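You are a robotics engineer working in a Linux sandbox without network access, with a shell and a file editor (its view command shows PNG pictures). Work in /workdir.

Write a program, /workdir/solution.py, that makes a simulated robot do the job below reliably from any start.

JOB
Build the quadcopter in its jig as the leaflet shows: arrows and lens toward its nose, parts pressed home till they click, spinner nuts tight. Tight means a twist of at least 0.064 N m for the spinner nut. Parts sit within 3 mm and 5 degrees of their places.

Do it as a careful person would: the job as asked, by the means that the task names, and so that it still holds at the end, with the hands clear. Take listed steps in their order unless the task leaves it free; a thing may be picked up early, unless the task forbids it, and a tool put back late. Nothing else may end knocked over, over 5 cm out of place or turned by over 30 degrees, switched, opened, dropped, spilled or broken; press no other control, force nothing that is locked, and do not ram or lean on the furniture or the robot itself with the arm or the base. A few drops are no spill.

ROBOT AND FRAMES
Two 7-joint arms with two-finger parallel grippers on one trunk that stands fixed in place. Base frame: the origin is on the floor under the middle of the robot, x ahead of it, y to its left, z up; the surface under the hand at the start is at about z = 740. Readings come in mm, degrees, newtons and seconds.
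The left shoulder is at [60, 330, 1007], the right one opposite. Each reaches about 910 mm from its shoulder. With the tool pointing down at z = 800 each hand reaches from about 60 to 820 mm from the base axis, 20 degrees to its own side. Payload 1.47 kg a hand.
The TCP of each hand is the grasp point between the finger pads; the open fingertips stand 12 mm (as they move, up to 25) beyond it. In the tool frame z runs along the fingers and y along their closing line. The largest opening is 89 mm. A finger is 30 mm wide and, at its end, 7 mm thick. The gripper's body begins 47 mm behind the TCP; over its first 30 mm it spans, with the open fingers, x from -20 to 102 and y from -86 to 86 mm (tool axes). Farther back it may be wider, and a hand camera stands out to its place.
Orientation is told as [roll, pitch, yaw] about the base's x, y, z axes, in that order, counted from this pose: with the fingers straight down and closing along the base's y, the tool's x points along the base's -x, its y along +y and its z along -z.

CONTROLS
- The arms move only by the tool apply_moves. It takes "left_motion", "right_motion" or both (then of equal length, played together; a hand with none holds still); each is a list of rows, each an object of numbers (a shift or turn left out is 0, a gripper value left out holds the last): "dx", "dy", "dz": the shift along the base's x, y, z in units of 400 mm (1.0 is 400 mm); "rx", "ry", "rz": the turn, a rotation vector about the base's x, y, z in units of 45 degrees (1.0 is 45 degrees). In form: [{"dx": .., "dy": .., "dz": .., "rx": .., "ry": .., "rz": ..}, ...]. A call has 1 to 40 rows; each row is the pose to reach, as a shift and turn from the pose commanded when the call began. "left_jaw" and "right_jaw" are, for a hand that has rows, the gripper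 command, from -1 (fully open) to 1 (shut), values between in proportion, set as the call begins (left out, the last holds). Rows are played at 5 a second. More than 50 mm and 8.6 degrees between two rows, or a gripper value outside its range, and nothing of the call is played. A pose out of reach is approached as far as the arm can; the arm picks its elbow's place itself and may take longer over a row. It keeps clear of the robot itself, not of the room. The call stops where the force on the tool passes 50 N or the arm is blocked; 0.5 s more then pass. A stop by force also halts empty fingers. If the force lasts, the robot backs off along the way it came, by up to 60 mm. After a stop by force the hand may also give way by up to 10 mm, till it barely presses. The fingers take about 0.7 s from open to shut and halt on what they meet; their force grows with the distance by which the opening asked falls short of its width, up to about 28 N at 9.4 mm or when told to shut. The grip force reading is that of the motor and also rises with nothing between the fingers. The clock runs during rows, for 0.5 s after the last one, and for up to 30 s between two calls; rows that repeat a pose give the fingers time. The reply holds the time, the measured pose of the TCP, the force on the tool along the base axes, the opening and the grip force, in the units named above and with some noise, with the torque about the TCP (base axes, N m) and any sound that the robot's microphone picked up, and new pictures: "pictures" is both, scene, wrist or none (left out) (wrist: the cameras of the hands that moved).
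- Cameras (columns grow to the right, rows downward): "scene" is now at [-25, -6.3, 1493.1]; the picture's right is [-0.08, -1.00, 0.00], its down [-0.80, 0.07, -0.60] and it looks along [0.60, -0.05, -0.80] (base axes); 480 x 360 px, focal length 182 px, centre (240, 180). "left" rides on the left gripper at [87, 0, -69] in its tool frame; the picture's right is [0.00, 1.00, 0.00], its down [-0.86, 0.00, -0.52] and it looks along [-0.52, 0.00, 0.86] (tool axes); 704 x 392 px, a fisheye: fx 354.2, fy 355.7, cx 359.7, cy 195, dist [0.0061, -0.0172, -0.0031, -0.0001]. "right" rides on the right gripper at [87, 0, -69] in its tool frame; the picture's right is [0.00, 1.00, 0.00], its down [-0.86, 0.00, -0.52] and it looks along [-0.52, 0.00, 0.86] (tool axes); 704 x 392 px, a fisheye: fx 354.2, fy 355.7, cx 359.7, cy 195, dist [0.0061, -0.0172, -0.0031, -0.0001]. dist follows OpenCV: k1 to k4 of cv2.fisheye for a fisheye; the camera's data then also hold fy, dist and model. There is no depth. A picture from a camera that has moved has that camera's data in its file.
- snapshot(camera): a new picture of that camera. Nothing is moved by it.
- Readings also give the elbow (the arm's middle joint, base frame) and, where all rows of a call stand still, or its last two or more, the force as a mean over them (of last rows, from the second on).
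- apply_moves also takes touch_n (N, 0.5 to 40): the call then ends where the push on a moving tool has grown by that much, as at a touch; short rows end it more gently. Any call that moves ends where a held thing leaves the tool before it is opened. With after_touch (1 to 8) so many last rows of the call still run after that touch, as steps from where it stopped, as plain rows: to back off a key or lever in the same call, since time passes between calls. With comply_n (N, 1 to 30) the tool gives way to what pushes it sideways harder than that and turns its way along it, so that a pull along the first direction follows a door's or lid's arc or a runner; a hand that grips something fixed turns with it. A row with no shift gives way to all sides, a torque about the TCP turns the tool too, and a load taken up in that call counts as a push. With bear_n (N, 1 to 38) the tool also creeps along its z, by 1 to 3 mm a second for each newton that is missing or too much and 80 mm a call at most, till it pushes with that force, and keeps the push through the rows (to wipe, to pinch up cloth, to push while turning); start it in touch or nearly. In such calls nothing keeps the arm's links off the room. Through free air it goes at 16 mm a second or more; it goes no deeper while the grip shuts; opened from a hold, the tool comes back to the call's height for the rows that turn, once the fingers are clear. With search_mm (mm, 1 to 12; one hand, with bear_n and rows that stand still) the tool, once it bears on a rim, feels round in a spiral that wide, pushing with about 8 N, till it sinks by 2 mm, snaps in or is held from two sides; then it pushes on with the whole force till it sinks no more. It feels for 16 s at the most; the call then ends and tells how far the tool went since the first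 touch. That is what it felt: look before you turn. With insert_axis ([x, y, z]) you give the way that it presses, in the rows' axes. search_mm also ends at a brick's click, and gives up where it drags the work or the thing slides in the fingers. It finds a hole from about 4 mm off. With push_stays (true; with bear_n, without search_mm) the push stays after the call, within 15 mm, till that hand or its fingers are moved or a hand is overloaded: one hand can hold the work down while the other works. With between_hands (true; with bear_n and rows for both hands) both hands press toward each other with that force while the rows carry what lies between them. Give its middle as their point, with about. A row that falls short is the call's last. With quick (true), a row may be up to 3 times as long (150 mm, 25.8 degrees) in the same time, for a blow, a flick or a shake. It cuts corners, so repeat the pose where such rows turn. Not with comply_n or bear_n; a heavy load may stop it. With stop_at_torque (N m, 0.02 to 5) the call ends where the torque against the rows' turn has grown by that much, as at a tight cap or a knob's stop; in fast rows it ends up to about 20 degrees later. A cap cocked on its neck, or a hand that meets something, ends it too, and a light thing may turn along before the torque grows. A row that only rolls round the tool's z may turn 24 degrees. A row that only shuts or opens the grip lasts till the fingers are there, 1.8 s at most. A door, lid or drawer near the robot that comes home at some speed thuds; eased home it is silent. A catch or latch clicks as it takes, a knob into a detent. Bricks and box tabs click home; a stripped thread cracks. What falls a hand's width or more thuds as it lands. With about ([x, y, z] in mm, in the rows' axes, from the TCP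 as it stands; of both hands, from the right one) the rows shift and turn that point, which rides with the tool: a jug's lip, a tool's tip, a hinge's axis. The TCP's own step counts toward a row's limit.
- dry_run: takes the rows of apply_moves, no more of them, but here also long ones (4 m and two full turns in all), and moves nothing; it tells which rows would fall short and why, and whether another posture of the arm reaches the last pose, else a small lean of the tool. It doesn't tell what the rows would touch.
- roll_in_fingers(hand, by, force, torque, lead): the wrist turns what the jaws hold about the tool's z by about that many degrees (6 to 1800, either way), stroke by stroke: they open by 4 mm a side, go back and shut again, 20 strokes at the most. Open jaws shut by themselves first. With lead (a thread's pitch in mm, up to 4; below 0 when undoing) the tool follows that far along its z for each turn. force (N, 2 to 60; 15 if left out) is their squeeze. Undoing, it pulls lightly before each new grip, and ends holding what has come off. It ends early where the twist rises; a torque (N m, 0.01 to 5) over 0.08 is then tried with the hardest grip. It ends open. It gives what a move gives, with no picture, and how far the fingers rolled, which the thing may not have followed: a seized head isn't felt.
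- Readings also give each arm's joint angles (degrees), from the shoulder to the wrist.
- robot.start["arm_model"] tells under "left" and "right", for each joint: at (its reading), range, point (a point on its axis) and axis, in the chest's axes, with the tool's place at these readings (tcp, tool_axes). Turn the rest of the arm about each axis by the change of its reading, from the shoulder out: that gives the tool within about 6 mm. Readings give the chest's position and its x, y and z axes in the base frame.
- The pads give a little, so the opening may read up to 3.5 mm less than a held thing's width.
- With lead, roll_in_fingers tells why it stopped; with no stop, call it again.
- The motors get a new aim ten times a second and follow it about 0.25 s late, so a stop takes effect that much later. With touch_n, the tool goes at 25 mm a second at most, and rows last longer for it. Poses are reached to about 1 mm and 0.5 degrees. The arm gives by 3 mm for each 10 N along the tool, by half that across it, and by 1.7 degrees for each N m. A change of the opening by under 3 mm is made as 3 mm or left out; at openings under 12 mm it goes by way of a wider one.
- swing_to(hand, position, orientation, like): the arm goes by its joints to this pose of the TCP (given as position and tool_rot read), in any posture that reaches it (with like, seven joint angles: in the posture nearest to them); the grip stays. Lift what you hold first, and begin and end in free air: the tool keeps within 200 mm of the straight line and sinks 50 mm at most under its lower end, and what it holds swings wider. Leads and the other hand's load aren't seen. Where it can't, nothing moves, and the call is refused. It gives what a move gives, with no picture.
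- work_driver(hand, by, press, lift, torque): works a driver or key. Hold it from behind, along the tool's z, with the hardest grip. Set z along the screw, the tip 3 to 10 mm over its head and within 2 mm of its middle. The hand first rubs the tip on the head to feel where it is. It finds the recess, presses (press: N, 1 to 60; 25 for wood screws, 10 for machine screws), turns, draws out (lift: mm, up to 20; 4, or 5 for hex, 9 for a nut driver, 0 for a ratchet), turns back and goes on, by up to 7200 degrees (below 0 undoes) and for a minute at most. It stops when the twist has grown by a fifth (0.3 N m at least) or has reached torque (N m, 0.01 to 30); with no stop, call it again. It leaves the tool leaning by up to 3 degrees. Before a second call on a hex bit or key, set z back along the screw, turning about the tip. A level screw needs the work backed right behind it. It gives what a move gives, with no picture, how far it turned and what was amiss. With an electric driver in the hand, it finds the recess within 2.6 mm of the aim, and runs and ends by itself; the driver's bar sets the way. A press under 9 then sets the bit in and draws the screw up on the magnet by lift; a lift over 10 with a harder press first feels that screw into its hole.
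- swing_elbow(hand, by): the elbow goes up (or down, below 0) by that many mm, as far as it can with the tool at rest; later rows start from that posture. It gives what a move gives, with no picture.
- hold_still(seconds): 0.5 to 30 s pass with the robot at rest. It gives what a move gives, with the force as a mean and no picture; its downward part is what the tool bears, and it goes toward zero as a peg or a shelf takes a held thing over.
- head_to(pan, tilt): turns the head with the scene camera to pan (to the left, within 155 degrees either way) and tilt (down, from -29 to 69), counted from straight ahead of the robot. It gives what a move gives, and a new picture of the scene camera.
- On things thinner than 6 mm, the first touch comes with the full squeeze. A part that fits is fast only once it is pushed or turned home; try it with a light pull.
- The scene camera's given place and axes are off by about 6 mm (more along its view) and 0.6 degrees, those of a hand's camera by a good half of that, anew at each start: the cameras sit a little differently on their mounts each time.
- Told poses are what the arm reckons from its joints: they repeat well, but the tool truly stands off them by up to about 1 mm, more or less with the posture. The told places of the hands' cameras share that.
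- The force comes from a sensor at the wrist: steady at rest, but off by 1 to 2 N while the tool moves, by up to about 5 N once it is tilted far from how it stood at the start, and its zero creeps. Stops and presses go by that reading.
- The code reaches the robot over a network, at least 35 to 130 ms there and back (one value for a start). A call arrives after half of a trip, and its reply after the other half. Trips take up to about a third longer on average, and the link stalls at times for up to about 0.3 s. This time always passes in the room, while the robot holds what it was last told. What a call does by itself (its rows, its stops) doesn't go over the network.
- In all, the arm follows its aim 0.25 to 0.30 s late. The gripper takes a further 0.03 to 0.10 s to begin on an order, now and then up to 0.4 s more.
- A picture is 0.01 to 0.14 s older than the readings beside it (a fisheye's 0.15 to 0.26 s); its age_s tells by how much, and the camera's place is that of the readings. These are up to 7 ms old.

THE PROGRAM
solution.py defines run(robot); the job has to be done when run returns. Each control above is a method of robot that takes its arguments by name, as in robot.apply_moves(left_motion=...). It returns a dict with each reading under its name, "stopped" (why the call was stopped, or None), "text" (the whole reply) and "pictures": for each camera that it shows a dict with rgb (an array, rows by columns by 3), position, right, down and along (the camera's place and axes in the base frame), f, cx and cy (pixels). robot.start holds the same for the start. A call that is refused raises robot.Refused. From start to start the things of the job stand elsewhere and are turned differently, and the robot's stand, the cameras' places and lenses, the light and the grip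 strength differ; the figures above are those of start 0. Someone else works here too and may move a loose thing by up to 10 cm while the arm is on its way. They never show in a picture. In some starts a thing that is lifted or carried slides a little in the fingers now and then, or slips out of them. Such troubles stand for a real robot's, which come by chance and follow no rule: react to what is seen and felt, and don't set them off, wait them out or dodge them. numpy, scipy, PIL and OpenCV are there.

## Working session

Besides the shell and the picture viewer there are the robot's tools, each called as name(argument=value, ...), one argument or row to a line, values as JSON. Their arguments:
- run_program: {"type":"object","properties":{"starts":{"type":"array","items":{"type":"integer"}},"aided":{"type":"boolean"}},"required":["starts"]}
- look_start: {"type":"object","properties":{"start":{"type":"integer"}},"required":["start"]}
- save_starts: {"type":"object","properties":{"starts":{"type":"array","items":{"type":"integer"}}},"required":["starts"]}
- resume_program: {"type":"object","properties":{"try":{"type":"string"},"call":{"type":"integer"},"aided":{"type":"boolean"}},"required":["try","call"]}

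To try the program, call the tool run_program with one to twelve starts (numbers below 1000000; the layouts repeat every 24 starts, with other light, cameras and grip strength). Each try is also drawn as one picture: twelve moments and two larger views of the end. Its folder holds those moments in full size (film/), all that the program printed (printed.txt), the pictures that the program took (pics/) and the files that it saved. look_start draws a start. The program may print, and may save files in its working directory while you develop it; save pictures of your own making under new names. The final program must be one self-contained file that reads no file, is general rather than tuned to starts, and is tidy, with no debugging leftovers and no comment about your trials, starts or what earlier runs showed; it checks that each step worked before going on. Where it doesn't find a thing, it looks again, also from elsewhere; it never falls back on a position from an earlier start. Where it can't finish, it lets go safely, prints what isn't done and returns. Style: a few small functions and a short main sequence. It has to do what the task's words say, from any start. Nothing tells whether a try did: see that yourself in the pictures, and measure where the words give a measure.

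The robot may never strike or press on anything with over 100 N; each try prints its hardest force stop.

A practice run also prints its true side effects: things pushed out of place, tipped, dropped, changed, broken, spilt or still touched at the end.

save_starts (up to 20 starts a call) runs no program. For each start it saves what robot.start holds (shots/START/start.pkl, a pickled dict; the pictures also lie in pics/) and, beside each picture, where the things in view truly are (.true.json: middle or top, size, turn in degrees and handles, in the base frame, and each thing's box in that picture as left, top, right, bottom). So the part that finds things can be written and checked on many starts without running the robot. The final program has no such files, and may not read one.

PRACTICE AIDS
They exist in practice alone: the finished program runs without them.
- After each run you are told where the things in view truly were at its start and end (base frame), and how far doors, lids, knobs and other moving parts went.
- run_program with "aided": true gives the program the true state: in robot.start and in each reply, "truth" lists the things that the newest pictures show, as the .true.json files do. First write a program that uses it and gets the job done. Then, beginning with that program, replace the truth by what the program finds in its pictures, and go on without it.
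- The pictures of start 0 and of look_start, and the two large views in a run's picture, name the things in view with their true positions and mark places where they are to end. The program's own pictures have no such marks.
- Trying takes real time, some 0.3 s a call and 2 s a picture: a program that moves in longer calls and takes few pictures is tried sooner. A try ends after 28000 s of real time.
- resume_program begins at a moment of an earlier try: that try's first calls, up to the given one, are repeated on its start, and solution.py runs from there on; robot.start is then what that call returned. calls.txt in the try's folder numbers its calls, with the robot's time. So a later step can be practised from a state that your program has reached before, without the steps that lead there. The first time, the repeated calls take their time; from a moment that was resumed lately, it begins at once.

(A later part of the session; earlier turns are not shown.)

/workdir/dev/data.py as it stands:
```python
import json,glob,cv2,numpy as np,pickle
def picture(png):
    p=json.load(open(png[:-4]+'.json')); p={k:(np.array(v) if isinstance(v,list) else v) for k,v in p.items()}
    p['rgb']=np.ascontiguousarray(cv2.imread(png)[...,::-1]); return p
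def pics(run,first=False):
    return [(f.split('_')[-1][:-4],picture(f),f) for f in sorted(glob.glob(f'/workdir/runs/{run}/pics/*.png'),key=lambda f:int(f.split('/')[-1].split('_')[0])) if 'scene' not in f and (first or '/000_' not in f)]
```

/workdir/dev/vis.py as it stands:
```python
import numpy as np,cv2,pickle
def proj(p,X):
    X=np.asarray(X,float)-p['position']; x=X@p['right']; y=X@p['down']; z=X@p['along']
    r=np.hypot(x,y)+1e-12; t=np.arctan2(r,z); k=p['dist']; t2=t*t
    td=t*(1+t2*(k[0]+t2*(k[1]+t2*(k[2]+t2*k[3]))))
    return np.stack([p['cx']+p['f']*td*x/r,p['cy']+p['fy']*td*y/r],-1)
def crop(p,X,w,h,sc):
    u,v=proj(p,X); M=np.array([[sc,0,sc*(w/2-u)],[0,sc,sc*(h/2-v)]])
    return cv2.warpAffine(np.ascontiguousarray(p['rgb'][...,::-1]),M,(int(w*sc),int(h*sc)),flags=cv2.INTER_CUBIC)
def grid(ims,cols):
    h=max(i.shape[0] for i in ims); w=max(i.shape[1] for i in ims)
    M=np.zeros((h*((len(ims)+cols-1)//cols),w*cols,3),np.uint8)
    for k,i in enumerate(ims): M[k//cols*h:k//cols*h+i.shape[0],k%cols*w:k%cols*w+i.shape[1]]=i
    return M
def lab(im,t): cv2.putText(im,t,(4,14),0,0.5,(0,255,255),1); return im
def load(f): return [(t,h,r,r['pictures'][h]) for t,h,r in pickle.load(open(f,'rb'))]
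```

```bash
cd /workdir; cat src/50_bench.py src/60_plan.py
```

```text
# ---------------------------------------------------------------- finding things on the table

PITCH = 3.0
GROUND = np.dstack(np.meshgrid(np.arange(270, 1000, PITCH), np.arange(-660, 600, PITCH), [TABLE], indexing="ij"))
CUBE = np.c_[np.zeros((24, 3)), Rotation.create_group("O").as_rotvec(degrees=True)]


class Thing:
    """Something whose shape and pose are known."""

    def __init__(self, shape, pose, kind=None):
        self.shape, self.pose, self.kind = shape, pose, kind
        self.views, self.attempts, self.pushes, self.stays, self.seat = [], [], [], [], None
        self.tumbled = self.lost = self.fast = False

    @property
    def middle(self):
        return carry(self.pose, self.shape.middle)

    @property
    def core(self):
        return carry(self.pose, self.shape.solids[0].middle)

    @property
    def points(self):
        return carry(self.pose, self.shape.surface)

    @property
    def rests(self):
        """The ways in which a part may lie: as it was supplied, or on any of its sides once it has been moved."""
        return list(product(self.kind.tilts, [0])) if self.tumbled else self.kind.supplied


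def patches(views, colour, height, size):
    """The points at this height where the views show a patch of this colour and size, the clearest first."""
    points = GROUND + height * UP
    total, weight = np.zeros(points.shape[:2]), 1e-3
    for view in views:
        pixels = view.pixels(LEVEL, points)
        trust = view.sample(view.clear, pixels) * (300 / view.range_to(points)) ** 4
        total, weight = total + trust * view.read(COLOURS.index(colour), pixels), weight + trust
    contrast = blur(total / weight, size / PITCH) - blur(total / weight, 2.2 * size / PITCH)
    peaks = (contrast == ndimage.maximum_filter(contrast, int(2 * size / PITCH) + 5)) & (contrast > 0.2 * contrast.max())
    return points[peaks][np.argsort(-contrast[peaks])]


def lying_about(shape, point, rests, twins=ONE_WAY):
    """Poses in which a shape may rest with its first body at this point, at all headings."""
    poses = []
    for tilt, height in rests:
        x, y, _ = point - carry(tilt, shape.solids[0].middle)
        pose = shift(x, y, TABLE + height - carry(tilt, shape.corners)[:, 2].min()) @ tilt
        circle = 360 / len(twins) if abs(tilt[2, 2]) > 0.9 else 360
        poses += [nudge(pose, shape.solids[0].middle, (0, 0, 0, 0, 0, a))
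                  for a in np.arange(0, circle, np.clip(500 / shape.radius, 6, 15))]
    return poses


def find_frame(views):
    """The likeliest place of the frame, as (likeness, pose)."""
    return ranked([best_fit(nearest(views, point, 2), FRAME, lying_about(FRAME, point, [(UPRIGHT, 23)]), 24)
                   for point in patches(views, "grey", 28, 28)[:8]] + [(0, None)])[0]


def find_rack(views, frame):
    """The likeliest place of the propellers' rack, which lies along the frame, as (likeness, pose)."""
    about = [shift(*point - frame[:3, 3]) @ frame for point in patches(views, "wood", 0, 35)[:2]]
    trials = [shift(x) @ turn(z=a) for x in range(-120, 121, 30) for a in (-5, 0, 5)]
    return ranked([best_fit(nearest(views, pose[:3, 3], 4), RACK, [pose @ trial for trial in trials], 16)
                   for pose in about] + [(0, None)])[0]


def calibrate(views, frames):
    """Corrects how each camera sits and each arm reads, so that all views agree on the frame; returns the frame's pose."""
    hands = list(frames)
    views = [view for view in views if view.shows(frames[view.hand], FRAME.corners).mean() > 0.5]
    starts = [best_fit([view], FRAME, [frames[view.hand]], 12, ANYHOW)[1] for view in views]

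    def place(values):
        for hand, errors in zip(hands, values[6:].reshape(-1, 8)):
            hand.mount, hand.offset = shift(*errors[:3]) @ turn(*errors[3:6]), shift(*errors[6:])
        return nudge(frames[hands[0]], FRAME.middle, values)

    spread = [10, 10, 0.01, 0.01, 0.01, 3] + [5, 5, 5, 0.5, 0.5, 0.5, 1.5, 1.5] * len(hands)
    return place(adjust(views, FRAME, place, spread, (3, 2, 1.5, 1, 1, 1), starts))


def skyline(views):
    """The tops of the leaflets, and of all else on the table: on each spot, the height from which bare table shows."""
    tops, bare = GROUND[::2, ::2].copy(), [view.bare() for view in views]
    rising = np.sum([view.shows(LEVEL, tops) for view in views], 0) > 1
    hidden = ~rising
    for _ in range(28):
        above = tops[rising] + 5 * UP
        rising[rising] = ~np.any([view.sample(mask, view.pixels(LEVEL, above)) for view, mask in zip(views, bare)], 0)
        tops[rising] += 10 * UP
    # What hides the table all the way to its far end is a leaflet, and leans back from its foot.
    x, _, z = np.moveaxis(tops, 2, 0)
    run = ndimage.median_filter(np.logical_and.accumulate(((z > TABLE) | hidden)[::-1]).sum(0), 21)
    depth = x - x.max() + 2 * PITCH * run
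    z[depth > -30] = np.minimum(z, TABLE + 1.3 * np.maximum(depth, 0) + 15)[depth > -30]
    leaflet = (depth > 0) & (run > 20)
    shadow = ndimage.binary_dilation(leaflet, np.ones((5, 9)))
    return tops[leaflet & (z > TABLE)], tops[~shadow & (z > TABLE)]


def gap(points, others):
    """For each point, how far it is from the nearest of the others, seen from above."""
    return cKDTree(others[:, :2]).query(points[..., :2])[0] if len(others) else np.full(points.shape[:-1], 1e3)


def resting_fit(views, kind, point, rests, reach, ground=0):
    """The pose of a part that lies about this point in one of these ways, as (likeness, pose)."""
    ways = [(tilt, max(height, ground)) for tilt, height in rests]
    views, poses = nearest(views, point), lying_about(kind.shape, point, ways, kind.twins)
    return best_fit(views, kind.shape, poses, reach, leaning=rests is ON_RACK)


def patch_centre(views, body, point):
    """The place in space, near this point, where all the views show the colour of a body."""
    line = np.arange(-20 - body.radius, 20 + body.radius, PITCH)
    points = np.stack(np.meshgrid(point[0] + line, point[1] + line, TABLE + np.arange(-24, 100, PITCH), indexing="ij"), -1)
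    seen = [np.maximum(view.read(COLOURS.index(body.colour), view.pixels(LEVEL, points)), 0.3 * ~view.shows(LEVEL, points))
            for view in views]
    merit = ndimage.gaussian_filter(np.min(seen, 0), 0.4 * body.radius / PITCH, mode="constant") * (points[..., 2] > TABLE + 3)
    return points.reshape(-1, 3)[merit.argmax()]


def loose_fit(views, kind, point, ground, props):
    """The pose of a part that has come to rest anyhow about this point, as (likeness, pose). It may lean on the props."""
    shape, core = kind.shape, kind.shape.solids[0].middle
    point = patch_centre(views, kind.shape.solids[0], point)
    spins = [turn(z=a) @ turn(y=b) @ turn(z=c) for a, b, c in product(range(0, 360, 24), range(15, 180, 30), range(0, 360, 45))
             if c < 360 / len(kind.twins)]
    poses = [pose for _, pose in scan(views, shape, [shift(*point) @ spin @ shift(*-core) for spin in spins], 2.4)[:4]]
    for _ in range(2):
        poses = [refine(views, shape, climb(views, shape, pose), ANYHOW) for pose in poses]
        score, best = ranked((likeness(views, shape, pose)[0], pose) for pose in poses)[0]
        poses = [best, *[pose for _, pose in scan(views, shape, [nudge(best, core, way, best) for way in CUBE], 2.4)[:2]]]
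    if kind.supplied is ON_RACK and best[2, 2] < 0:
        best = nudge(best, core, (0, 0, 0, 180, 0, 0), best)
    corners = carry(best, shape.corners)
    doubt = 0.05 if gap(corners, props).min() < 5 else 0.12 + 0.03 * abs(corners[:, 2].min() - TABLE)
    return ranked([(score - doubt, best), resting_fit(views, kind, point, list(product(kind.tilts, [0])), 6, ground(point))])[0]


def openness(views, point, radius):
    """The share of bare table round about this point."""
    ring = point + rod(radius, -12, -12)
    seen = [view.sample(view.plain, view.pixels(LEVEL, ring))[view.shows(LEVEL, ring)] for view in nearest(views, point)]
    return np.concatenate(seen + [[0]]).mean()


def candidates(views, part, area):
    """The places in an area where a part may lie, as (likeness, point), the likeliest first."""
    kind, body = part.kind, part.shape.solids[0]
    spots = patches(views, body.colour, 12, np.clip(0.55 * body.radius, 6, 32))
    spots = spots[(np.clip(spots, area.min(0), area.max(0)) == spots)[:, :2].all(1)][:120]
    if body.colour in HUES:
        chosen = list(spots[:8])
    else:
        chosen = [spot for spot in spots if openness(views, spot, part.shape.radius + 14) > 0.62][:12]
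    if part.tumbled:
        chosen += sorted(spots, key=lambda spot: np.linalg.norm(spot - part.middle))[:5]
    reach = np.clip(part.shape.radius / 2, 7, 24)
    fits = [resting_fit(views, kind, np.array(spot), part.rests, reach) for spot in set(map(tuple, chosen))]
    return ranked((score, carry(pose, body.middle)) for score, pose in fits)


# ---------------------------------------------------------------- planning

CORNER = np.array([-100, -800])
LEAST_PLAY, USUAL_PLAY = 5, 10
SWING = np.array([50, 35, 35, 45, 60, 45, 150])
# Ways to bend a route, as changes of the joint angles: inward, upward, and by folding the arm. The smallest come first.
ARCHES = sorted((np.array([inward, -rise - 0.6 * fold, 0, fold, 0, 0, 0]) for inward, rise, fold
                 in product((0, 12, 25, -12), (0, 2, 4, 7, 10, 14, 19, 25, 32), (0, 12, 25, 45))), key=np.linalg.norm)


def lattice(spans, pitch):
    """Points all over the surface of a box."""
    points = np.array(list(product(*[np.linspace(a, b, int((b - a) / pitch) + 2) for a, b in spans])))
    return points[(np.isclose(points, points.min(0)) | np.isclose(points, points.max(0))).any(1)]


@cache
def gripper_points(opening, shut):
    """Points on the fingers, and points on the rest of the gripper."""
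    boxes = gripper_boxes(opening, shut)
    return np.vstack([lattice(spans, 6.5) for spans in boxes[:4]]), np.vstack([lattice(spans, 18) for spans in boxes[4:]])


class Terrain:
    """The room that one arm has: sideways, and over each spot of the table with a narrow and with a wide margin."""

    def __init__(self, side, elbow_room, bodies, tops, margin):
        self.side, self.elbow_room = side, elbow_room
        heights = np.full((1300, 1600), TABLE, np.float32)
        heights[self.cells(tops)] = tops[:, 2]
        heights = cv2.dilate(heights, np.ones((7, 7), np.uint8))
        drawn = np.zeros_like(heights)
        for corners in sorted(bodies, key=lambda corners: corners[:, 2].max()):
            cv2.fillConvexPoly(drawn, cv2.convexHull(np.column_stack(self.cells(corners)[::-1])), corners[:, 2].max())
        heights = np.maximum(heights, drawn)
        self.narrow, self.wide = cv2.dilate(heights, disc(5)), cv2.dilate(heights, np.ones((2 * margin + 1,) * 2, np.uint8))

    @staticmethod
    def cells(points):
        return tuple(np.clip(points[..., k] - CORNER[k] + 0.5, 0, end).astype(np.int32) for k, end in enumerate((1299, 1599)))

    def headroom(self, heights, poses, points):
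        """For each pose, how far the points that ride with it stay above everything."""
        placed = points @ poses[:, :3, :3].transpose(0, 2, 1) + poses[:, None, :3, 3]
        return (placed[..., 2] - heights[self.cells(placed)]).min(1, initial=np.inf)

    def strain(self, poses):
        """How near tool poses take the arm to its limits: 0 at ease, and infinite where they are out of reach."""
        angles, spare = joint_angles(self.side, poses)
        nearness = np.clip([(30 - spare) / 24, (spare - 340) / 60, (outreach(angles) - self.elbow_room + 20) / 20,
                            (40 - angles[..., 5]) / 28, (abs(angles[..., 4::2]).max(-1) - 90) / 72], 0, None)
        return np.where(nearness.max(0) < 1, (nearness ** 2).sum(0), np.inf)

    def cost(self, poses, width, firm=True):
        """How awkward it is to grip or let go something this wide at each tool pose; infinite where it can't be done."""
        costs = self.strain(poses) + 0.3 * np.maximum(self.strain(poses @ shift(z=-STANDOFF)), self.strain(raised(poses, 28)))
        (tight, body), (fingers, _) = (gripper_points(width + play, firm * (width + 3)) for play in (LEAST_PLAY, USUAL_PLAY))
        for heights, points, least, price in ((self.wide, body, 6, np.inf), (self.narrow, tight, 0.45, np.inf),
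                                              (self.narrow, fingers, 0.45, 0.5), (self.wide, fingers, 0.45, 0.4)):
            open_still = np.flatnonzero(np.isfinite(costs))
            costs[open_still[self.headroom(heights, poses[open_still], points) < least]] += price
        return costs

    def opening(self, pose, width):
        """How wide to open the fingers at this pose, round something this wide."""
        fingers = gripper_points(width + USUAL_PLAY, width + 3)[0]
        return width + (USUAL_PLAY if self.headroom(self.narrow, pose[None], fingers)[0] > 0 else LEAST_PLAY)


Grips = namedtuple("Grips", "tools widths tips costs firm")


def grip_at(tips, width, cost, firm):
    """One row of a table of grips, from the pose of the point between the fingertips."""
    return tips @ shift(z=-fingertips(width)), width, carry(tips, box(30.6, width + LEAST_PLAY + 14, 0)), cost, firm


@cache
def grips(name):
    """The ways to hold a kind of part: tool poses in its axes, the corners of the fingertips, and how poor each is."""
    kind, rows = KINDS[name], []
    tilts = sorted({*range(-180, 180, 10), *range(-25, 26, 10)})
    for rank, (axis, corners) in enumerate(kind.pinches):
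        width, middle = np.ptp(corners[:, "xyz".index(axis)]), corners.mean(0)
        face, firm = lattice(zip(corners.min(0), corners.max(0)), 4), abs(middle[0]) < 10
        closing = {"y": LEVEL, "x": turn(z=90), "z": turn(x=90)}[axis]
        for tilt, side in product(tilts, ONE_WAY if kind.twins is ROUND else TWO_WAYS):
            toward = shift(*middle) @ closing @ side @ turn(y=tilt) @ DOWN
            x, _, z = carry(inverse(toward), face).T
            for across, depth in product((0, -5, 5, -8, 8, -11, 11), (-3, -2, 0, 1, 2, 3, 4, 5, 7, 9)):
                within = np.clip(np.minimum(15 - abs(x - across), depth - z), 0, 4) / 4
                if within.max() > 0.7 and (share := within.mean()) > 0.05 and (firm or within.min() > 0.24):
                    cost = 0.3 * rank + 2 * (1 - share) ** 2 + (0.12 / share) ** 2 + (across / 14) ** 2
                    rows.append(grip_at(toward @ shift(across, 0, depth), width, cost, firm))
    return Grips(*map(np.array, zip(*rows)))


def rough_grips(part):
    """More ways to hold a part just as it lies: askew to its faces, so that it turns as the fingers shut."""
    rows, points = [], part.points
    middles = {tuple(carry(twin, corners.mean(0)).round()) for _, corners in part.kind.pinches for twin in part.kind.twins}
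    for middle, yaw, tilt, across in product(middles, range(0, 360, 10), range(-60, 61, 10), (0, -6, 6, -11, 11)):
        tips = shift(*carry(part.pose, middle)) @ turn(z=yaw) @ turn(y=tilt) @ DOWN @ shift(across)
        depth = min(7, (carry(tips, box(30.6, 0, 0))[:, 2].min() - points[:, 2].min() - 0.7) / -tips[2, 2])
        x, y, z = carry(inverse(tips), points).T
        between = y[(abs(x) < 16.5) & (z < depth + 3)]
        if depth > 1.5 and np.ptp(between) < FULL_OPENING - USUAL_PLAY - 2:
            tips = inverse(part.pose) @ tips @ shift(0, (between.min() + between.max()) / 2, depth)
            width = 2 * np.ceil(np.ptp(between) / 2)
            rows.append(grip_at(tips, width, width / 8 + 3 / depth + (across / 14) ** 2, False))
    return Grips(*map(np.array, zip(*rows)))


def leaning_costs(pose, choice, most):
    """For each of the grips on a part at this pose, the cost of its lean; infinite if too steep or too low."""
    leans = lean(pose @ choice.tools)
    return np.where((carry(pose, choice.tips)[..., 2].min(1) > TABLE + 0.45) & (leans < most + 1), (leans / most) ** 2, np.inf)


Move = namedtuple("Move", "cost hand start grip width firm end")


def plan_move(hand, terrain, part, choice, ends, most_leans, extra=0.0, firmly=False):
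    """The best way for a hand to take a part to one of these poses, which all have the same tilt; or None."""
    tools, widths, _, costs, firm = choice
    starts = np.array([part.pose @ twin for twin in part.kind.twins])
    costs = costs + np.where(firm >= firmly, leaning_costs(ends[0], choice, most_leans[1]), np.inf)
    costs = costs + [leaning_costs(start, choice, most_leans[0]) for start in starts]
    which, grip = np.nonzero(np.isfinite(costs))
    costs = costs[which, grip] + terrain.strain(starts[which] @ tools[grip])
    failed = [move.start @ move.grip @ swap for move in part.attempts for swap in TWO_WAYS if move.hand is hand]
    costs += 0.3 * sum(alike(starts[which] @ tools[grip], tool) for tool in failed) ** 2
    order = np.argsort(costs)[:np.isfinite(costs).sum()]
    tried, moves = set(), []
    for batch in np.array_split(order, len(order) // 250 + 1):
        for width, firmness in set(zip(widths[grip[batch]], firm[grip[batch]])):
            some = batch[(widths[grip[batch]] == width) & (firm[grip[batch]] == firmness)]
            costs[some] += terrain.cost(starts[which[some]] @ tools[grip[some]], width, firmness)
        for k in batch[np.argsort(costs[batch])]:
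            if np.isfinite(costs[k]) and grip[k] not in tried and len(moves) < 12:
                tried.add(grip[k])
                there = terrain.cost(ends @ tools[grip[k]], widths[grip[k]]) + extra
                if np.isfinite(there.min()):
                    moves.append(Move(costs[k] + there.min(), hand, starts[which[k]], tools[grip[k]], widths[grip[k]],
                                      firm[grip[k]], ends[there.argmin()]))
        if moves or len(tried) > 400:
            break
    return cheapest(moves)


def cheapest(moves):
    return min(filter(None, moves), key=lambda move: move.cost, default=None)


def plan_push(hand, terrain, part, way):
    """The best tool pose from which the shut fingers sweep a part this way, as (cost, pose). They get behind it or bear on it."""
    own = Terrain(hand.side, 0, [carry(part.pose, solid.corners) for solid in part.shape.solids], NOTHING, 0)
    (fingers, body), ahead, top = gripper_points(0, 0), unit(way), part.points[:, 2].max()
    rear = (part.middle - part.points) @ ahead
    spots = [(part.middle - back * ahead + side * np.cross(UP, ahead)) * (1, 1, 0) + top * UP
             for back in (0, *rear.max() + np.array([0, 6, 11, 19])) for side in (0, 9, -9)]
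    turns = [turn(z=aside) @ facing(hand.side, part.middle, tilt, roll) @ shift(z=-fingertips(0))
             for aside, tilt, roll in product(range(-90, 91, 30), (0, 15, 30, 45), range(-90, 90, 30)) if tilt or not aside]
    poses = np.array([shift(*spot - carry(pose, fingertips(0) * UP)) @ pose for pose in turns for spot in spots])
    swept = lambda ground, heights, points: np.min([ground.headroom(heights, shift(*way * share) @ poses, points)
                                                    for share in (0, 0.25, 0.5, 0.75, 1)], 0)
    touch = own.headroom(own.narrow, poses, fingers)
    free = np.minimum(swept(terrain, terrain.narrow, fingers) - 1, swept(terrain, terrain.wide, body) - 5)
    poses[:, 2, 3] -= np.minimum(touch, free)
    bite = -swept(own, own.narrow, fingers)
    costs = np.where((bite > 3) | (touch < free) & (poses[:, 2, 3] < top + 32), 4 / (1 + np.clip(bite, 0, 7)), np.inf)
    costs += terrain.strain(poses) + terrain.strain(shift(*way) @ poses) + (lean(poses) / 60) ** 2
    costs += np.tile([0, 0.4, 0.4], len(poses) // 3)
    return costs.min(), poses[costs.argmin()]


def backed_off(terrain, pose, points):
    """The nearest pose above or behind this one where the arm is at ease and well clear of everything."""
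    poses = np.array([shift(*far * unit(UP - back * pose[:3, 2])) @ pose for far in range(0, 220, 12) for back in (0, 1, 9)])
    room = terrain.headroom(terrain.wide, poses, points)
    return poses[np.argmax(np.minimum(room, 24) - 100 * np.isinf(terrain.strain(poses)))]


def plan_route(hand, terrain, goal, load):
    """A way to the goal that is clear of everything: where to back off to, and the joint angles to pass from there."""
    side, points = hand.side, np.vstack([*gripper_points(10 * np.ceil(hand.opening / 10), 0), load])
    ends = np.array([backed_off(terrain, pose, points) for pose in (hand.aim, goal)])
    (a, b), enough = joint_angles(side, ends)[0], min(16, terrain.headroom(terrain.wide, ends, points).min() - 3)
    routes = []
    for arch in ARCHES:
        corners = [a, *[a + (b - a) * share + arch for share in (0.1, 0.9) if arch.any()], b]
        stops = np.vstack([a, *[np.linspace(p, q, int(abs((q - p) / SWING).max()) + 2)[1:] for p, q in pairwise(corners)]])
        passed = np.vstack([np.linspace(p, q, 12) for p, q in pairwise(stops)])
        room = terrain.headroom(terrain.wide, np.array([tool_pose(side, angles) for angles in passed]), points)
        routes.append((min(room.min(), 17 + max(terrain.elbow_room, outreach(a)) - outreach(passed).max()), stops[1:]))
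        if routes[-1][0] > enough:
            break
    room, stops = ranked(routes)[0]
    if room < min(5, enough) or np.isinf(terrain.strain(ends[1])):
        raise NoWay(f"no clear way was found for the {side} hand")
    return ends[0], stops


def follow(hand, goal, start, stops):
    """Takes a route. Its long run goes by the joints, which keeps the elbow up."""
    if distance(hand.aim, start) > 1:
        hand.move(start)
    for angles in stops:
        hand.swing(tool_pose(hand.side, angles), angles)
    if distance(hand.aim, goal) > 0.3 or twist(hand.aim, goal) > 0.2:
        hand.move(goal)


def viewpoints(hand, point, ranges=(215, 250), rolls=(0, 35, -35, 70, -70, 110, -110)):
    """Tool poses from which the hand's camera looks straight at a point, the better ones first."""
    poses = [(facing(hand.side, point, tilt, roll), span) for span, roll, tilt in product(ranges, rolls, (20, 31, 10, 42, 55, -5, 66))]
    return np.array([shift(*point - carry(pose @ hand.lens, span * UP)) @ pose for pose, span in poses])


def stances(hand, point, depth):
    """Nearly upright tool poses whose axis runs through a point this far beyond the TCP."""
    return np.array([facing(hand.side, point, tilt, roll) @ shift(z=-depth)
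                     for tilt, roll in product((0, 2, 4, 6, 9, 12), range(-150, 151, 15))])
```

```bash
cd /workdir; cat dev/lg; cat dev/q9.py; cat dev/env.py; cat dev/stress.py; dmesg 2>/dev/null | tail -5; dev/lg 053_start150 550 705 170 | grep -v "feel\|heard" | head -70
```

```text
#!/bin/bash
# lg run from_call to_call
awk -v a=$2 -v b=$3 '{c=$2; gsub(/[^0-9]/,"",c)} /^\[/ && c+0>=a && c+0<=b' /workdir/runs/$1/log.txt | sed 's/^\[[0-9]*s //; s/  */ /g; s/\[ /[/g; s/\. / /g; s/\.\]/]/g; s/-0\([] ]\)/0\1/g' | cut -c1-${4:-200}
exec(open('/workdir/dev/env.py').read())
# full or cropped views: [(run,call)] or [(run,call,x,y,z)]
ims=[]
for run,c,*p in eval(sys.argv[1]):
    R=runviews(run); k=min(R,key=lambda k:abs(k-c)); v=R[k]()
    ims.append(draw(v,[],p,w=234,h=170,sc=2.2,text=f'{run} {k}') if p else cv2.resize(draw(v,[],sc=1,text=f'{run} {k}'),(515,374*1)))
cv2.imwrite('v/a.png',grid(ims,3))
import sys,glob,time,pickle,json,os; sys.path.insert(0,'/workdir/dev')
os.environ['OPENBLAS_NUM_THREADS']='1'
for f in sorted(glob.glob('/workdir/src/*.py')): exec(compile(open(f).read(),f,'exec'))
cv2.setNumThreads(1)
from vis import grid,lab,load
from data import pics,picture
np.set_printoptions(precision=2,suppress=True,linewidth=200,legacy='1.25')
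class FakeHand:
    def __init__(s,side,mount=None): s.side=side; s.mount=np.eye(4) if mount is None else mount; s.lens=shift(86.7,0,-68.8)@turn(y=-31.14)@turn(z=90); s.cast=None; s.opening=89; s.offset=LEVEL
def castof(P):
    A=np.array([p['rgb'][20:240:4,100:600:4] for p in P]).reshape(-1,3).astype('f')+1; return np.median(A/A.mean(1,keepdims=True),0)
def m6(M): return np.r_[M[:3,3],turn_between(np.eye(4),M)]
def draw(v,items,centre=None,w=120,h=120,sc=2,text=''):
    u,vv=v.pixels(np.eye(4),np.array(centre,float)) if centre is not None else (352,196)
    if centre is None: w,h=704,392
    M=np.array([[sc,0,sc*(w/2-u)],[0,sc,sc*(h/2-vv)]])
    im=cv2.warpAffine(np.ascontiguousarray(v.picture['rgb'][...,::-1]),M,(int(w*sc),int(h*sc)),flags=cv2.INTER_CUBIC)
    im=np.clip(im.astype('f')*max(1,210/max(30,np.percentile(im,99))),0,255).astype('u1')
    for sh,pose in items:
        for q in v.outline(sh,pose)[1]@M[:,:2].T+M[:,2]: cv2.circle(im,(int(q[0]*16),int(q[1]*16)),10,(255,255,0),-1,cv2.LINE_AA,4)
    return lab(im,text)
def truths(n): return json.load(open(f'/workdir/shots/{n%24}/pics/000_scene.true.json'))['things']
def runviews(run):
    """call -> function giving the View"""
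    F={tuple(np.round(json.load(open(f))['position'],1)):f[:-5]+'.png' for f in sorted(glob.glob(f'/workdir/runs/{run}/pics/*.json')) if 'true' not in f}
    S=glob.glob(f'/workdir/runs/{run}/state_*'); O=pickle.load(open(S[0],'rb')).get('offsets',{}) if S else {}
    K=np.array(list(F)); names=list(F.values()); out={}
    for c,s,meta,op,pose,mount,cast,lens in pickle.load(open(f'/workdir/runs/{run}/views.pkl','rb')):
        def make(s=s,meta=meta,op=op,pose=pose,mount=mount,cast=cast,lens=lens):
            h=FakeHand(s,mount); h.offset=O.get(s,LEVEL); h.cast,h.lens,h.pose,h.opening=cast,lens,pose,op
            return View(h,dict(meta,rgb=picture(names[np.linalg.norm(K-meta['position'],axis=1).argmin()])['rgb']),op)
        out[c]=make
    return out
def state(run,call):
    c=max(k for k in [int(f.split('_')[-1][:-4]) for f in glob.glob(f'/workdir/runs/{run}/state_*')] if k<=call)
    d=pickle.load(open(f'/workdir/runs/{run}/state_{c}.pkl','rb')); b=Builder.__new__(Builder); b.hands=[]
    for side,(mount,cast,lens,load) in zip(SHOULDERS,d['hands']):
        h=FakeHand(side,mount); h.offset=d.get('offsets',{}).get(side,LEVEL); h.cast,h.lens=cast,lens; h.aim=h.pose=h.home=shift(*SHOULDERS[side])@shift(290)@OUTWARD; b.hands.append(h)
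    b.frame,b.clutter,b.bounds,b.parts,b.views=Thing(FRAME,d['frame']),d['clutter'],d['frame'][:3,3]+KIT_AREA,[],[]; b.fixtures=[b.frame,Thing(JIG,d['frame']),Thing(RACK,d['rack']),Thing(STAND,d.get('stand',d['frame']@shift(49,-170)))]
    b.leaflets=d.get('leaflets',np.zeros((0,3)))
    for name,pose,seat,tumbled,lost in d['parts']:
        p=Thing(KINDS[name].shape,pose,KINDS[name]); p.seat,p.tumbled,p.lost=seat,tumbled,lost; b.parts.append(p)
    return b
def terms(v,shape,pose):
    _,pixels,normals,colours,ends=v.outline(shape,pose); F=shape.faces(v.eye(pose)); sh=v.shows(pose,F[0])
    T=[(pixels,edge_map(normals),1+ends,0.5),(pixels+3.5*normals,colours,ends,-0.3),*(v.mirror_terms if shape is NUT else v.paint_terms)(shape,pose,*(c[sh] for c in F))]
    return np.array([w*(v.read(np.broadcast_to(m,len(at)),at)*s).sum()/max(s.sum(),2) for at,m,s,w in T])
def surveyed(run):
    """the state after stock-taking and all views"""
    b=state(run,10**6) if glob.glob(f'/workdir/runs/{run}/state_*') else None
    R=runviews(run); P=pics(run); H={}
    for c,f in R.items():
        v=f(); H[v.hand.side]=v.hand
    if b:
        for h in b.hands: H[h.side]=h
    return b,[View(H[s],p,89) for s,p,f in P]

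# ---- development only: lets parts fall on the last stretch to their seats
_rng=None; P_DROP=0.4; ATTEMPTS=9
_fit=Builder.fit
def fit(b,part,move,hold):
    global _rng
    hand=move.hand
    if _rng is None: _rng=np.random.default_rng(int(abs(hand.robot.start['left_position'][0])*10))
    if not hasattr(part,'tested'):
        part.tested=True
        if _rng.random()<P_DROP:
            way=unit((move.start[:3,3]-move.end[:3,3])*(1,1,0))*_rng.uniform(0,120)+np.r_[_rng.normal(0,15,2),0]
            goal=shift(*way)@raised(move.end,part.kind.entry+12)@inverse(hold)
            goal=backed_off(b.terrain(hand,part),goal,np.vstack([*gripper_points(10*np.ceil(hand.opening/10)+10,0),carry(hold,part.shape.surface[::4])]))
            b.travel(hand,goal,part,hold)
            log('DROP',part.kind.name,carry(inverse(b.frame.pose)@hand.pose@hold,part.shape.middle))
            hand.play([hand.aim]*4,opening=move.width+12); hand.play([hand.aim]*5,opening=0); hand.insist()
    return _fit(b,part,move,hold)
Builder.fit=fit
_persist=Builder.persist
def persist(b,part,step):
    try: _persist(b,part,step)
    except DeadEnd as e:
        print('GIVE UP',str(e))
        for p in [p for p in b.parts if p.lost or p is part]:
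            if p.lost: b.parts.remove(p)
            else: p.kind=p.kind._replace(name='junk')
Builder.persist=persist
_build=Builder.build
def build(b,step):
    with suppress(ValueError): _build(b,step)
Builder.build=build
c550] close True 50.0 [566.5 240.5 768.6] F[0.7 -0.7 -0.2] w50.0
c554] DROP deck [15.7 -76.1 102.8]
c557] PRINT Trying the deck again: it slipped out of the fingers 
c566] examine True deck@[591.5 199.2 749 ] tilt180 0.73 
c566] INSTALL deck@[591.5 199.2 749 ] tilt180 seat [-12 0 53.5] call 564
c566] PRINT Trying the deck again: no way to grip it was found 
c574] examine True deck@[591.7 199.3 749.3] tilt180 0.70 
c574] INSTALL deck@[591.7 199.3 749.3] tilt180 seat [-12 0 53.5] call 572
c574] PUSH deck@[591.7 199.3 749.3] tilt180 left [673.7 199.3 765.6] [0 0 -1] [-25 0 0]
c590] examine True deck@[578.7 201.2 749.4] tilt180 0.71 
c590] INSTALL deck@[578.7 201.2 749.4] tilt180 seat [-12 0 53.5] call 588
c590] PRINT Trying the deck again: no way to grip it was found 
c598] examine True deck@[578.9 201 749.3] tilt180 0.71 
c598] INSTALL deck@[578.9 201 749.3] tilt180 seat [-12 0 53.5] call 596
c598] PUSH deck@[578.9 201 749.3] tilt180 left [623.6 123.6 775.6] [0 0 -1] [-12.5 21.7 0 ]
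c617] examine True deck@[580 204.6 749.5] tilt180 0.70 
c617] INSTALL deck@[580 204.6 749.5] tilt180 seat [-12 0 53.5] call 615
c617] PUSH deck@[580 204.6 749.5] tilt180 right [488.2 198.4 774.3] [0.1 0.3 -1 ] [50 0 0]
c646] examine True deck@[615.7 194.6 749.2] tilt180 0.71 
c646] INSTALL deck@[615.7 194.6 749.2] tilt180 seat [-12 0 53.5] call 644
c646] PUSH deck@[615.7 194.6 749.2] tilt180 left [597.2 166.1 776.7] [-0.1 -0.3 -1 ] [25 43.3 0 ]
c664] examine True deck@[617.7 198.5 749.4] tilt174 0.70 
c664] INSTALL deck@[617.7 198.5 749.4] tilt174 seat [-12 0 53.5] call 662
c664] PUSH deck@[617.7 198.5 749.4] tilt174 left [592.2 154.3 775.6] [0 0 -1] [25 43.3 0 ]
c682] examine True deck@[630.1 212.1 747.2] tilt174 0.78 
c682] INSTALL deck@[630.1 212.1 747.2] tilt174 seat [-12 0 53.5] call 680
c682] move set_down deck@[630.1 212.1 747.2] tilt174 left lean 0>0 w58 cost10.7 end [410 319.8 752.9] tilt174 tip [-0.2 -0.6 9 ]
c685] sight [0 0.1 0 0 0 0 ] 0.88 deck@[630.1 212.2 747.2] tilt174 
c691] close True 58.0 [630.6 208.6 764.9] F[-0.2 -4.6 1.7] w50.0
c698] withdraw; from aim [-220.2 108.3 -30.4]
c700] set True deck@[409.7 321 747.5] tilt174 0.67 rival 0.55 
c700] PRINT GIVE UP the deck could not be fitted 
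c700] INSTALL puck@[603.4 -250.7 748 ] tilt0 seat [-42 0 58.5] call 698
c700] move fit puck@[603.4 -250.7 748 ] tilt0 right lean 5>5 w22 cost0.4 end [656.9 70.4 798.5] tilt0 tip [-0.4 0 3 ]
c705] sight [0.4 0 0 0 0 0 ] 0.76 puck@[603.8 -250.8 748 ] tilt0 truth[604 -251 748] yaw-133.0 tilt0
```

View /workdir/runs/053_start150/film.png

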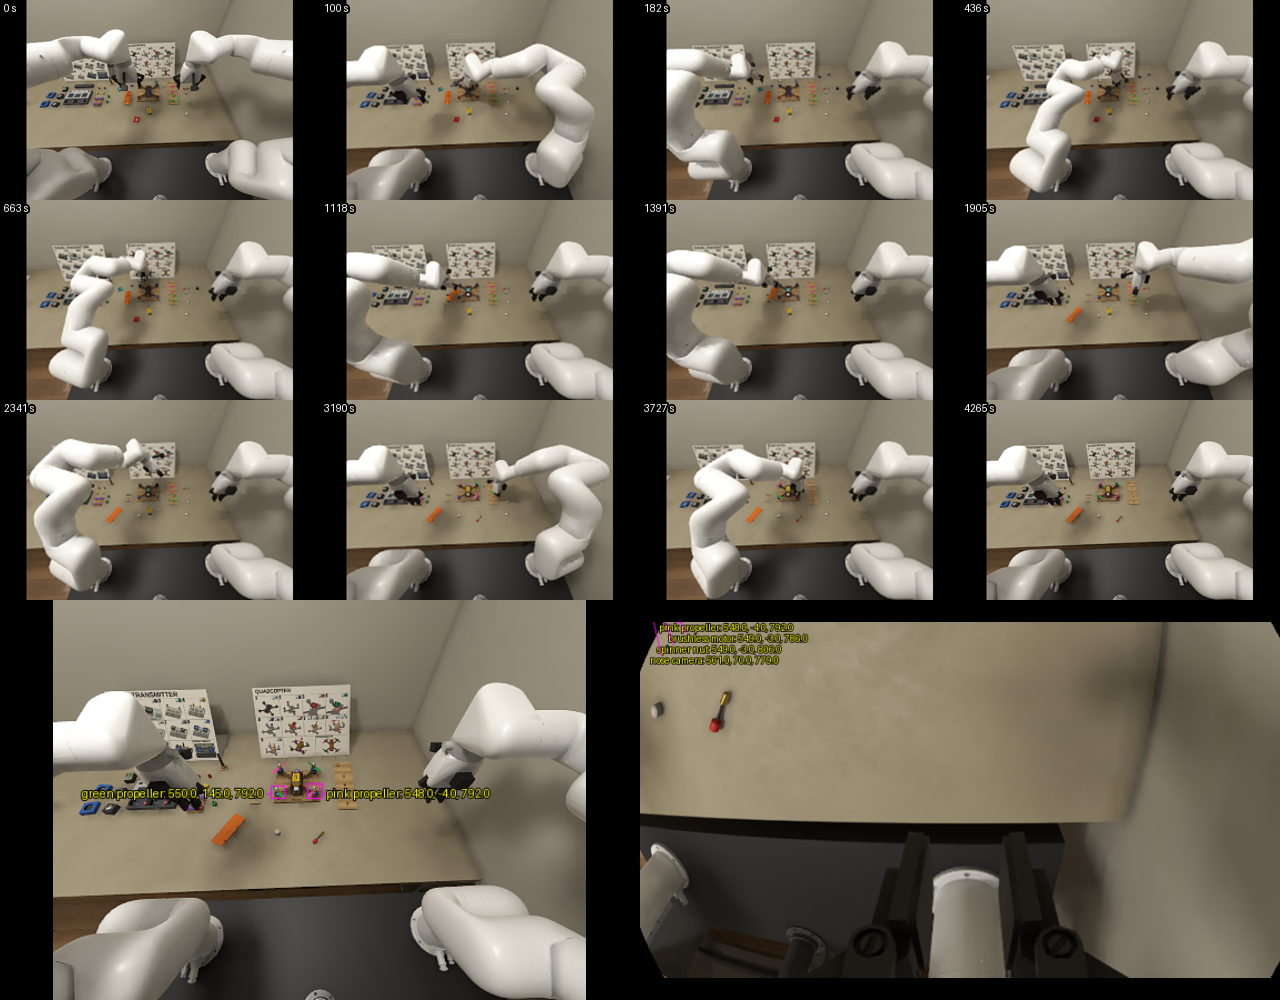

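```bash
cd /workdir; dev/lg 053_start149 545 730 170 | grep -v "feel False\|frame \[" | head -70; echo; dev/lg 053_start160 880 1130 170 | grep -v "feel\|heard\|frame \[" | head -70
```

```text
c547] sight [-3.2 0 0 0 0 0 ] 0.57 deck@[645.9 -76.3 806.8] tilt0 truth[620 -77 807] yaw-89.0 tilt0
c550] close True 50.0 [637.1 -76.1 824.1] F[1.6 0.5 2 ] w50.0
c556] in hand [0.1 0.6 0.2 0 0 -0.1] 0.58 rival 0.52 [626.8 -79.1 818.5] truth[653 -80 818] yaw90.0 tilt0
c558] feel True [636.8 -79.3 824.3] F[1.1 0.1 0.6] w50.0
c561] press ([12], np.float64(-0.4)) {'search_mm': 4} False (12, np.float64(7.6)) [632 -87.5 823.8] F[0.9 -0.1 2.1] w50.0
c567] feel True [640.1 -76.3 824 ] F[1.4 0.2 1 ] w50.0
c568] withdraw; from aim [3.8 2.9 -4 ]
c570] set True deck@[648.3 -76.3 806.8] tilt0 0.56 rival 0.50 truth[623 -77 807] yaw-89.0 tilt0
c570] PRINT Trying the deck again: it did not go into its seat 
c570] INSTALL deck@[648.3 -76.3 806.8] tilt0 seat [-12 0 53.5] call 568
c570] move fit deck@[648.3 -76.3 806.8] tilt0 right lean 10>10 w50 cost3.4 end [627.4 -79.4 793.5] tilt0 tip [-1.6 0 -6.4]
c573] sight [3.6 0.2 0 0 0 0 ] 0.60 deck@[651.9 -76.1 806.8] tilt0 truth[623 -77 807] yaw-89.0 tilt0
c576] close True 50.0 [654.3 -76.6 818.1] F[1.3 0 0.1] w50.0
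c582] in hand [0.1 0.8 0.2 -0.1 0.2 -0.1] 0.42 rival 0.45 [627 -78.6 818.5] truth[656 -80 818] yaw90.0 tilt0
c584] feel True [625.5 -79.3 818.1] F[1 0 0.7] w50.0
c587] press ([12], np.float64(-0.2)) {'search_mm': 4} False (12, np.float64(9.2)) [618.7 -68.7 818.2] F[1.1 -0.2 0.8] w50.0
c593] feel True [651.4 -77 818.1] F[1.4 -0.1 0.4] w50.0
c594] withdraw; from aim [26.3 2.6 -3.9]
c596] set True deck@[649 -76.5 806.8] tilt0 0.58 rival 0.45 truth[620 -77 807] yaw-89.0 tilt0
c596] PRINT Trying the deck again: it did not go into its seat 
c596] INSTALL deck@[649 -76.5 806.8] tilt0 seat [-12 0 53.5] call 594
c596] move set_down deck@[649 -76.5 806.8] tilt0 left lean 5>5 w50 cost2.5 end [390 0 740.2] tilt0 tip [-5 0 2.1]
c604] sight [-2.1 -0.6 0 0 0 -0.1] 0.61 deck@[647 -77.1 806.8] tilt0 truth[620 -77 807] yaw-89.0 tilt0
c608] close True 50.0 [639.7 -77.6 826.9] F[0.2 -0.6 1.7] w50.0
c615] feel True [395.6 4.3 766.2] F[0 -1 2.1] w50.0
c616] withdraw; from aim [-241.7 81.6 -90 ]
c618] set True deck@[390.2 0.4 745.6] tilt0 0.61 rival 0.68 truth[410 17 745] yaw130.0 tilt0
c618] INSTALL deck@[390.2 0.4 745.6] tilt0 seat [-12 0 53.5] call 616
c618] move fit deck@[390.2 0.4 745.6] tilt0 right lean 0>0 w50 cost1.6 end [627.4 -79.4 793.5] tilt0 tip [0 0 0.5]
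c624] sight [-0.2 -0.3 0 0 0 0.1] 0.54 deck@[390 0.1 745.6] tilt0 truth[410 17 745] yaw130.0 tilt0
c630] close True 50.0 [390.2 0.4 763.7] F[1.2 0.3 0.4] w50.0
c636] in hand [-0.3 -0.1 0.2 0 -0.1 -0.1] 0.50 rival 0.49 [627 -79.2 818.3] truth[653 -79 818] yaw90.0 tilt0
c641] feel True [628.8 -79.1 824.8] F[1 0 0.6] w50.0
c643] press ([12], np.float64(-0.3)) {'search_mm': 4} False (12, np.float64(7.7)) [627.1 -67.9 824 ] F[1.7 0.3 1.9] w50.0
c650] feel True [390.5 0.8 764 ] F[1 0.2 0.3] w50.0
c651] withdraw; from aim [-237.6 80.2 -64.6]
c653] set True deck@[390.1 0.3 745.6] tilt0 0.55 rival 0.64 truth[410 17 745] yaw130.0 tilt0
c653] PRINT Trying the deck again: it did not go into its seat 
c653] INSTALL deck@[390.1 0.3 745.6] tilt0 seat [-12 0 53.5] call 651
c653] move fit deck@[390.1 0.3 745.6] tilt0 left lean 0>0 w50 cost1.7 end [627.4 -79.4 793.5] tilt0 tip [8 0 0.5]
c659] sight [0.2 -0.2 0 0 0 0 ] 0.47 deck@[390.4 0.2 745.6] tilt0 truth[410 17 745] yaw130.0 tilt0
c665] close True 50.0 [383.7 -5 763.3] F[0.1 -0.9 1.4] w50.0
c672] in hand [0.1 0.7 0.1 0 0.2 0.1] 0.53 rival 0.45 [627.2 -80.2 818.8] truth[654 -80 819] yaw90.0 tilt0
c677] feel True [619.8 -80.3 824.5] F[-0.3 -0.9 2.2] w50.0
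c679] press ([12], np.float64(0.9)) {'search_mm': 4} False (13, np.float64(9.2)) [618.1 -84.3 822.6] F[-0.4 -0.9 1.3] w50.0
c682] press ([12], np.float64(0.9)) {'search_mm': 4} False (13, np.float64(9.6)) [620.8 -85.6 822.2] F[-0.4 -0.8 1.5] w50.0
c690] feel True [383.8 -5.2 764.1] F[-0.4 -1.2 1.8] w50.0
c691] withdraw; from aim [-235.5 74.1 -64.2]
c693] set False deck@[390.1 0.3 745.6] tilt0 0.43 rival 0.61 truth[410 16 745] yaw130.0 tilt0
c693] PRINT Trying the deck again: it did not go into its seat 
c703] examine True deck@[410.4 16.4 745.6] tilt0 0.91 truth[410 16 745] yaw130.0 tilt0
c703] INSTALL deck@[410.4 16.4 745.6] tilt0 seat [-12 0 53.5] call 701
c703] move fit deck@[410.4 16.4 745.6] tilt0 left lean 0>0 w50 cost2.1 end [627.4 -79.4 793.5] tilt0 tip [5 0 0.5]
c706] sight [0 0.1 0 0 0 0 ] 0.99 deck@[410.4 16.4 745.6] tilt0 truth[410 16 745] yaw130.0 tilt0
c711] close True 50.0 [414.6 19.4 763.2] F[-0.6 -1 1.2] w50.0
c719] in hand [-0.7 1.1 0.2 0 0.1 0.2] 0.94 rival 0.66 [627.1 -80.8 818.5] truth[627 -81 818] yaw-90.0 tilt0
c726] heard snap
c729] press ((16, 20, 24), np.float64(1.0)) {} True (10, np.float64(9.2)) [621.7 -78.5 816.5] F[-1.2 -1.3 2.4] w50.0
c729] withdraw; from aim [-1.5 -0.1 -11.8]

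c881] in hand [0.4 0.2 -0.1 0 0.3 0.5] 0.71 rival 0.67 [549.4 144.2 820.1] truth[550 145 820] yaw41.0 tilt0
c887] STOP left it sank and bears again, or is held from two sides; the comm [540.7 137.7 813.9] [0.3 -0.6 0.7] 12.8
c888] press ([12], np.float64(-0.4)) {'search_mm': 4} False (12, np.float64(0.7)) [540.7 137.6 814 ] F[0.5 0.1 0.2] w12.8
c892] press ((20,), np.float64(-0.4)) {} False (8, np.float64(8.1)) [539.6 137.4 813.9] F[2.4 0 2.2] w12.8
c892] withdraw; from aim [-1.7 1.9 -20 ]
c895] offset 0.3 0.64 [549.2 144.1 792 ] truth[548 145 792] yaw42.0 tilt0
c895] INSTALL pink propeller@[411.7 -2 746.5] tilt90 seat [-66 -74 48] call 893
c895] move set_down pink propeller@[411.7 -2 746.5] tilt90 left lean 0>43 w8 cost3.9 end [411 62.7 745.3] tilt47 tip [0 3 4]
c898] sight [-0.1 -0.1 0 0 0 0 ] 0.61 pink propeller@[411.7 -2.2 746.5] tilt90 truth[411 -2 747] yaw179.0 tilt89
c901] close True 8.0 [411.5 -1.9 775.1] F[0.4 0.1 -0.7] w7.9
c904] STOP left the held thing left the tool; the commanded pose is now the [409.1 64.2 801.7] [1.6 2 -0.2] 0.0
c905] PRINT Trying the pink propeller again: it slipped out of the fingers 
c915] examine True pink propeller@[380.2 4.1 745.1] tilt1 0.64 truth[380 4 744] yaw151.0 tilt0
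c915] INSTALL pink propeller@[380.2 4.1 745.1] tilt1 seat [-66 -74 48] call 913
c915] move fit pink propeller@[380.2 4.1 745.1] tilt1 left lean 1>0 w13 cost1.2 end [681.2 144.1 788 ] tilt0 tip [5 0 1]
c918] sight [-0.1 0 0 0 0 0 ] 0.80 pink propeller@[380.1 4 745.1] tilt1 truth[380 4 744] yaw151.0 tilt0
c921] close True 13.0 [375.9 6.7 767.6] F[0.8 0.2 -0.2] w12.8
c925] DROP pink propeller [-60.3 -55.2 92 ]
c928] PRINT Trying the pink propeller again: it slipped out of the fingers 
c944] examine True pink propeller@[710.5 96.6 749.6] tilt23 0.63 truth[710 97 749] yaw172.0 tilt157
c944] INSTALL pink propeller@[710.5 96.6 749.6] tilt23 seat [-66 -74 48] call 942
c944] PUSH pink propeller@[710.5 96.6 749.6] tilt23 left [712.8 116.5 778.9] [0.1 -0.5 -0.9] [43.3 -25 0 ]
c971] examine True pink propeller@[710.3 96.6 749.5] tilt23 0.62 truth[710 97 749] yaw172.0 tilt157
c971] INSTALL pink propeller@[710.3 96.6 749.5] tilt23 seat [-66 -74 48] call 969
c971] PUSH pink propeller@[710.3 96.6 749.5] tilt23 left [712.6 116.5 778.9] [0.1 -0.5 -0.9] [43.3 -25 0 ]
c998] examine True pink propeller@[710.5 96.8 749.6] tilt23 0.63 truth[710 97 749] yaw172.0 tilt157
c998] INSTALL pink propeller@[710.5 96.8 749.6] tilt23 seat [-66 -74 48] call 996
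c998] PUSH pink propeller@[710.5 96.8 749.6] tilt23 left [712.8 116.7 778.9] [0.1 -0.5 -0.9] [43.3 -25 0 ]
c1022] examine True pink propeller@[711.2 96.1 750.4] tilt24 0.62 truth[711 96 749] yaw171.0 tilt157
c1022] INSTALL pink propeller@[711.2 96.1 750.4] tilt24 seat [-66 -74 48] call 1020
c1022] PUSH pink propeller@[711.2 96.1 750.4] tilt24 left [713.5 100.4 786.7] [0.1 -0.5 -0.9] [43.3 25 0 ]
c1049] examine True pink propeller@[711 95.8 749.7] tilt23 0.63 truth[711 96 749] yaw171.0 tilt157
c1049] INSTALL pink propeller@[711 95.8 749.7] tilt23 seat [-66 -74 48] call 1047
c1049] PUSH pink propeller@[711 95.8 749.7] tilt23 left [758.7 89.5 779.6] [0.1 -0.5 -0.9] [-43.3 25 0 ]
c1078] examine True pink propeller@[711 96.1 749.8] tilt23 0.63 truth[711 96 749] yaw171.0 tilt157
c1078] INSTALL pink propeller@[711 96.1 749.8] tilt23 seat [-66 -74 48] call 1076
c1078] PUSH pink propeller@[711 96.1 749.8] tilt23 left [715.7 108.7 785.3] [0.1 -0.7 -0.7] [25 43.3 0 ]
c1106] examine True pink propeller@[710.9 96 749.5] tilt23 0.64 truth[711 96 749] yaw171.0 tilt157
c1106] INSTALL pink propeller@[710.9 96 749.5] tilt23 seat [-66 -74 48] call 1104
c1106] PUSH pink propeller@[710.9 96 749.5] tilt23 left [713.2 115.8 778 ] [0.1 -0.5 -0.9] [43.3 -25 0 ]
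c1120] PRINT GIVE UP the pink propeller could not be fitted 
c1120] INSTALL nut@[420.1 -151.1 747.8] tilt90 seat [66 74 59.5] call 1118
c1120] move set_down nut@[420.1 -151.1 747.8] tilt90 left lean 60>16 w16 cost3.8 end [410.2 -21.4 741.9] tilt14 tip [-6.9 0 2 ]
c1127] sight [0.4 0.2 0 0 0 1.9] 0.70 nut@[420.2 -150.7 747.8] tilt90 truth[420 -151 748] yaw62.0 tilt90
```

```bash
cd /workdir; rm -f v/a.png; python dev/q9.py "[('053_start160',c,711,96,749) for c in (933,938,943,962,967,970)]"; dev/lg 053_start160 944 1000 170 | head -30
```

```text
c944] examine True pink propeller@[710.5 96.6 749.6] tilt23 0.63 truth[710 97 749] yaw172.0 tilt157
c944] INSTALL pink propeller@[710.5 96.6 749.6] tilt23 seat [-66 -74 48] call 942
c944] PUSH pink propeller@[710.5 96.6 749.6] tilt23 left [712.8 116.5 778.9] [0.1 -0.5 -0.9] [43.3 -25 0 ]
c956] feel False [713.1 116.1 776.7] F[0.9 0 -0.1] w0.0
c957] feel False [756.2 91.4 775.5] F[0.7 0 -0.3] w0.0
c971] examine True pink propeller@[710.3 96.6 749.5] tilt23 0.62 truth[710 97 749] yaw172.0 tilt157
c971] INSTALL pink propeller@[710.3 96.6 749.5] tilt23 seat [-66 -74 48] call 969
c971] PUSH pink propeller@[710.3 96.6 749.5] tilt23 left [712.6 116.5 778.9] [0.1 -0.5 -0.9] [43.3 -25 0 ]
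c983] feel True [712.6 116.8 776.7] F[1.4 -0.3 0.3] w0.0
c984] feel False [755.9 91.7 776.7] F[0.3 0.4 -0.2] w0.0
c998] examine True pink propeller@[710.5 96.8 749.6] tilt23 0.63 truth[710 97 749] yaw172.0 tilt157
c998] INSTALL pink propeller@[710.5 96.8 749.6] tilt23 seat [-66 -74 48] call 996
c998] PUSH pink propeller@[710.5 96.8 749.6] tilt23 left [712.8 116.7 778.9] [0.1 -0.5 -0.9] [43.3 -25 0 ]
```

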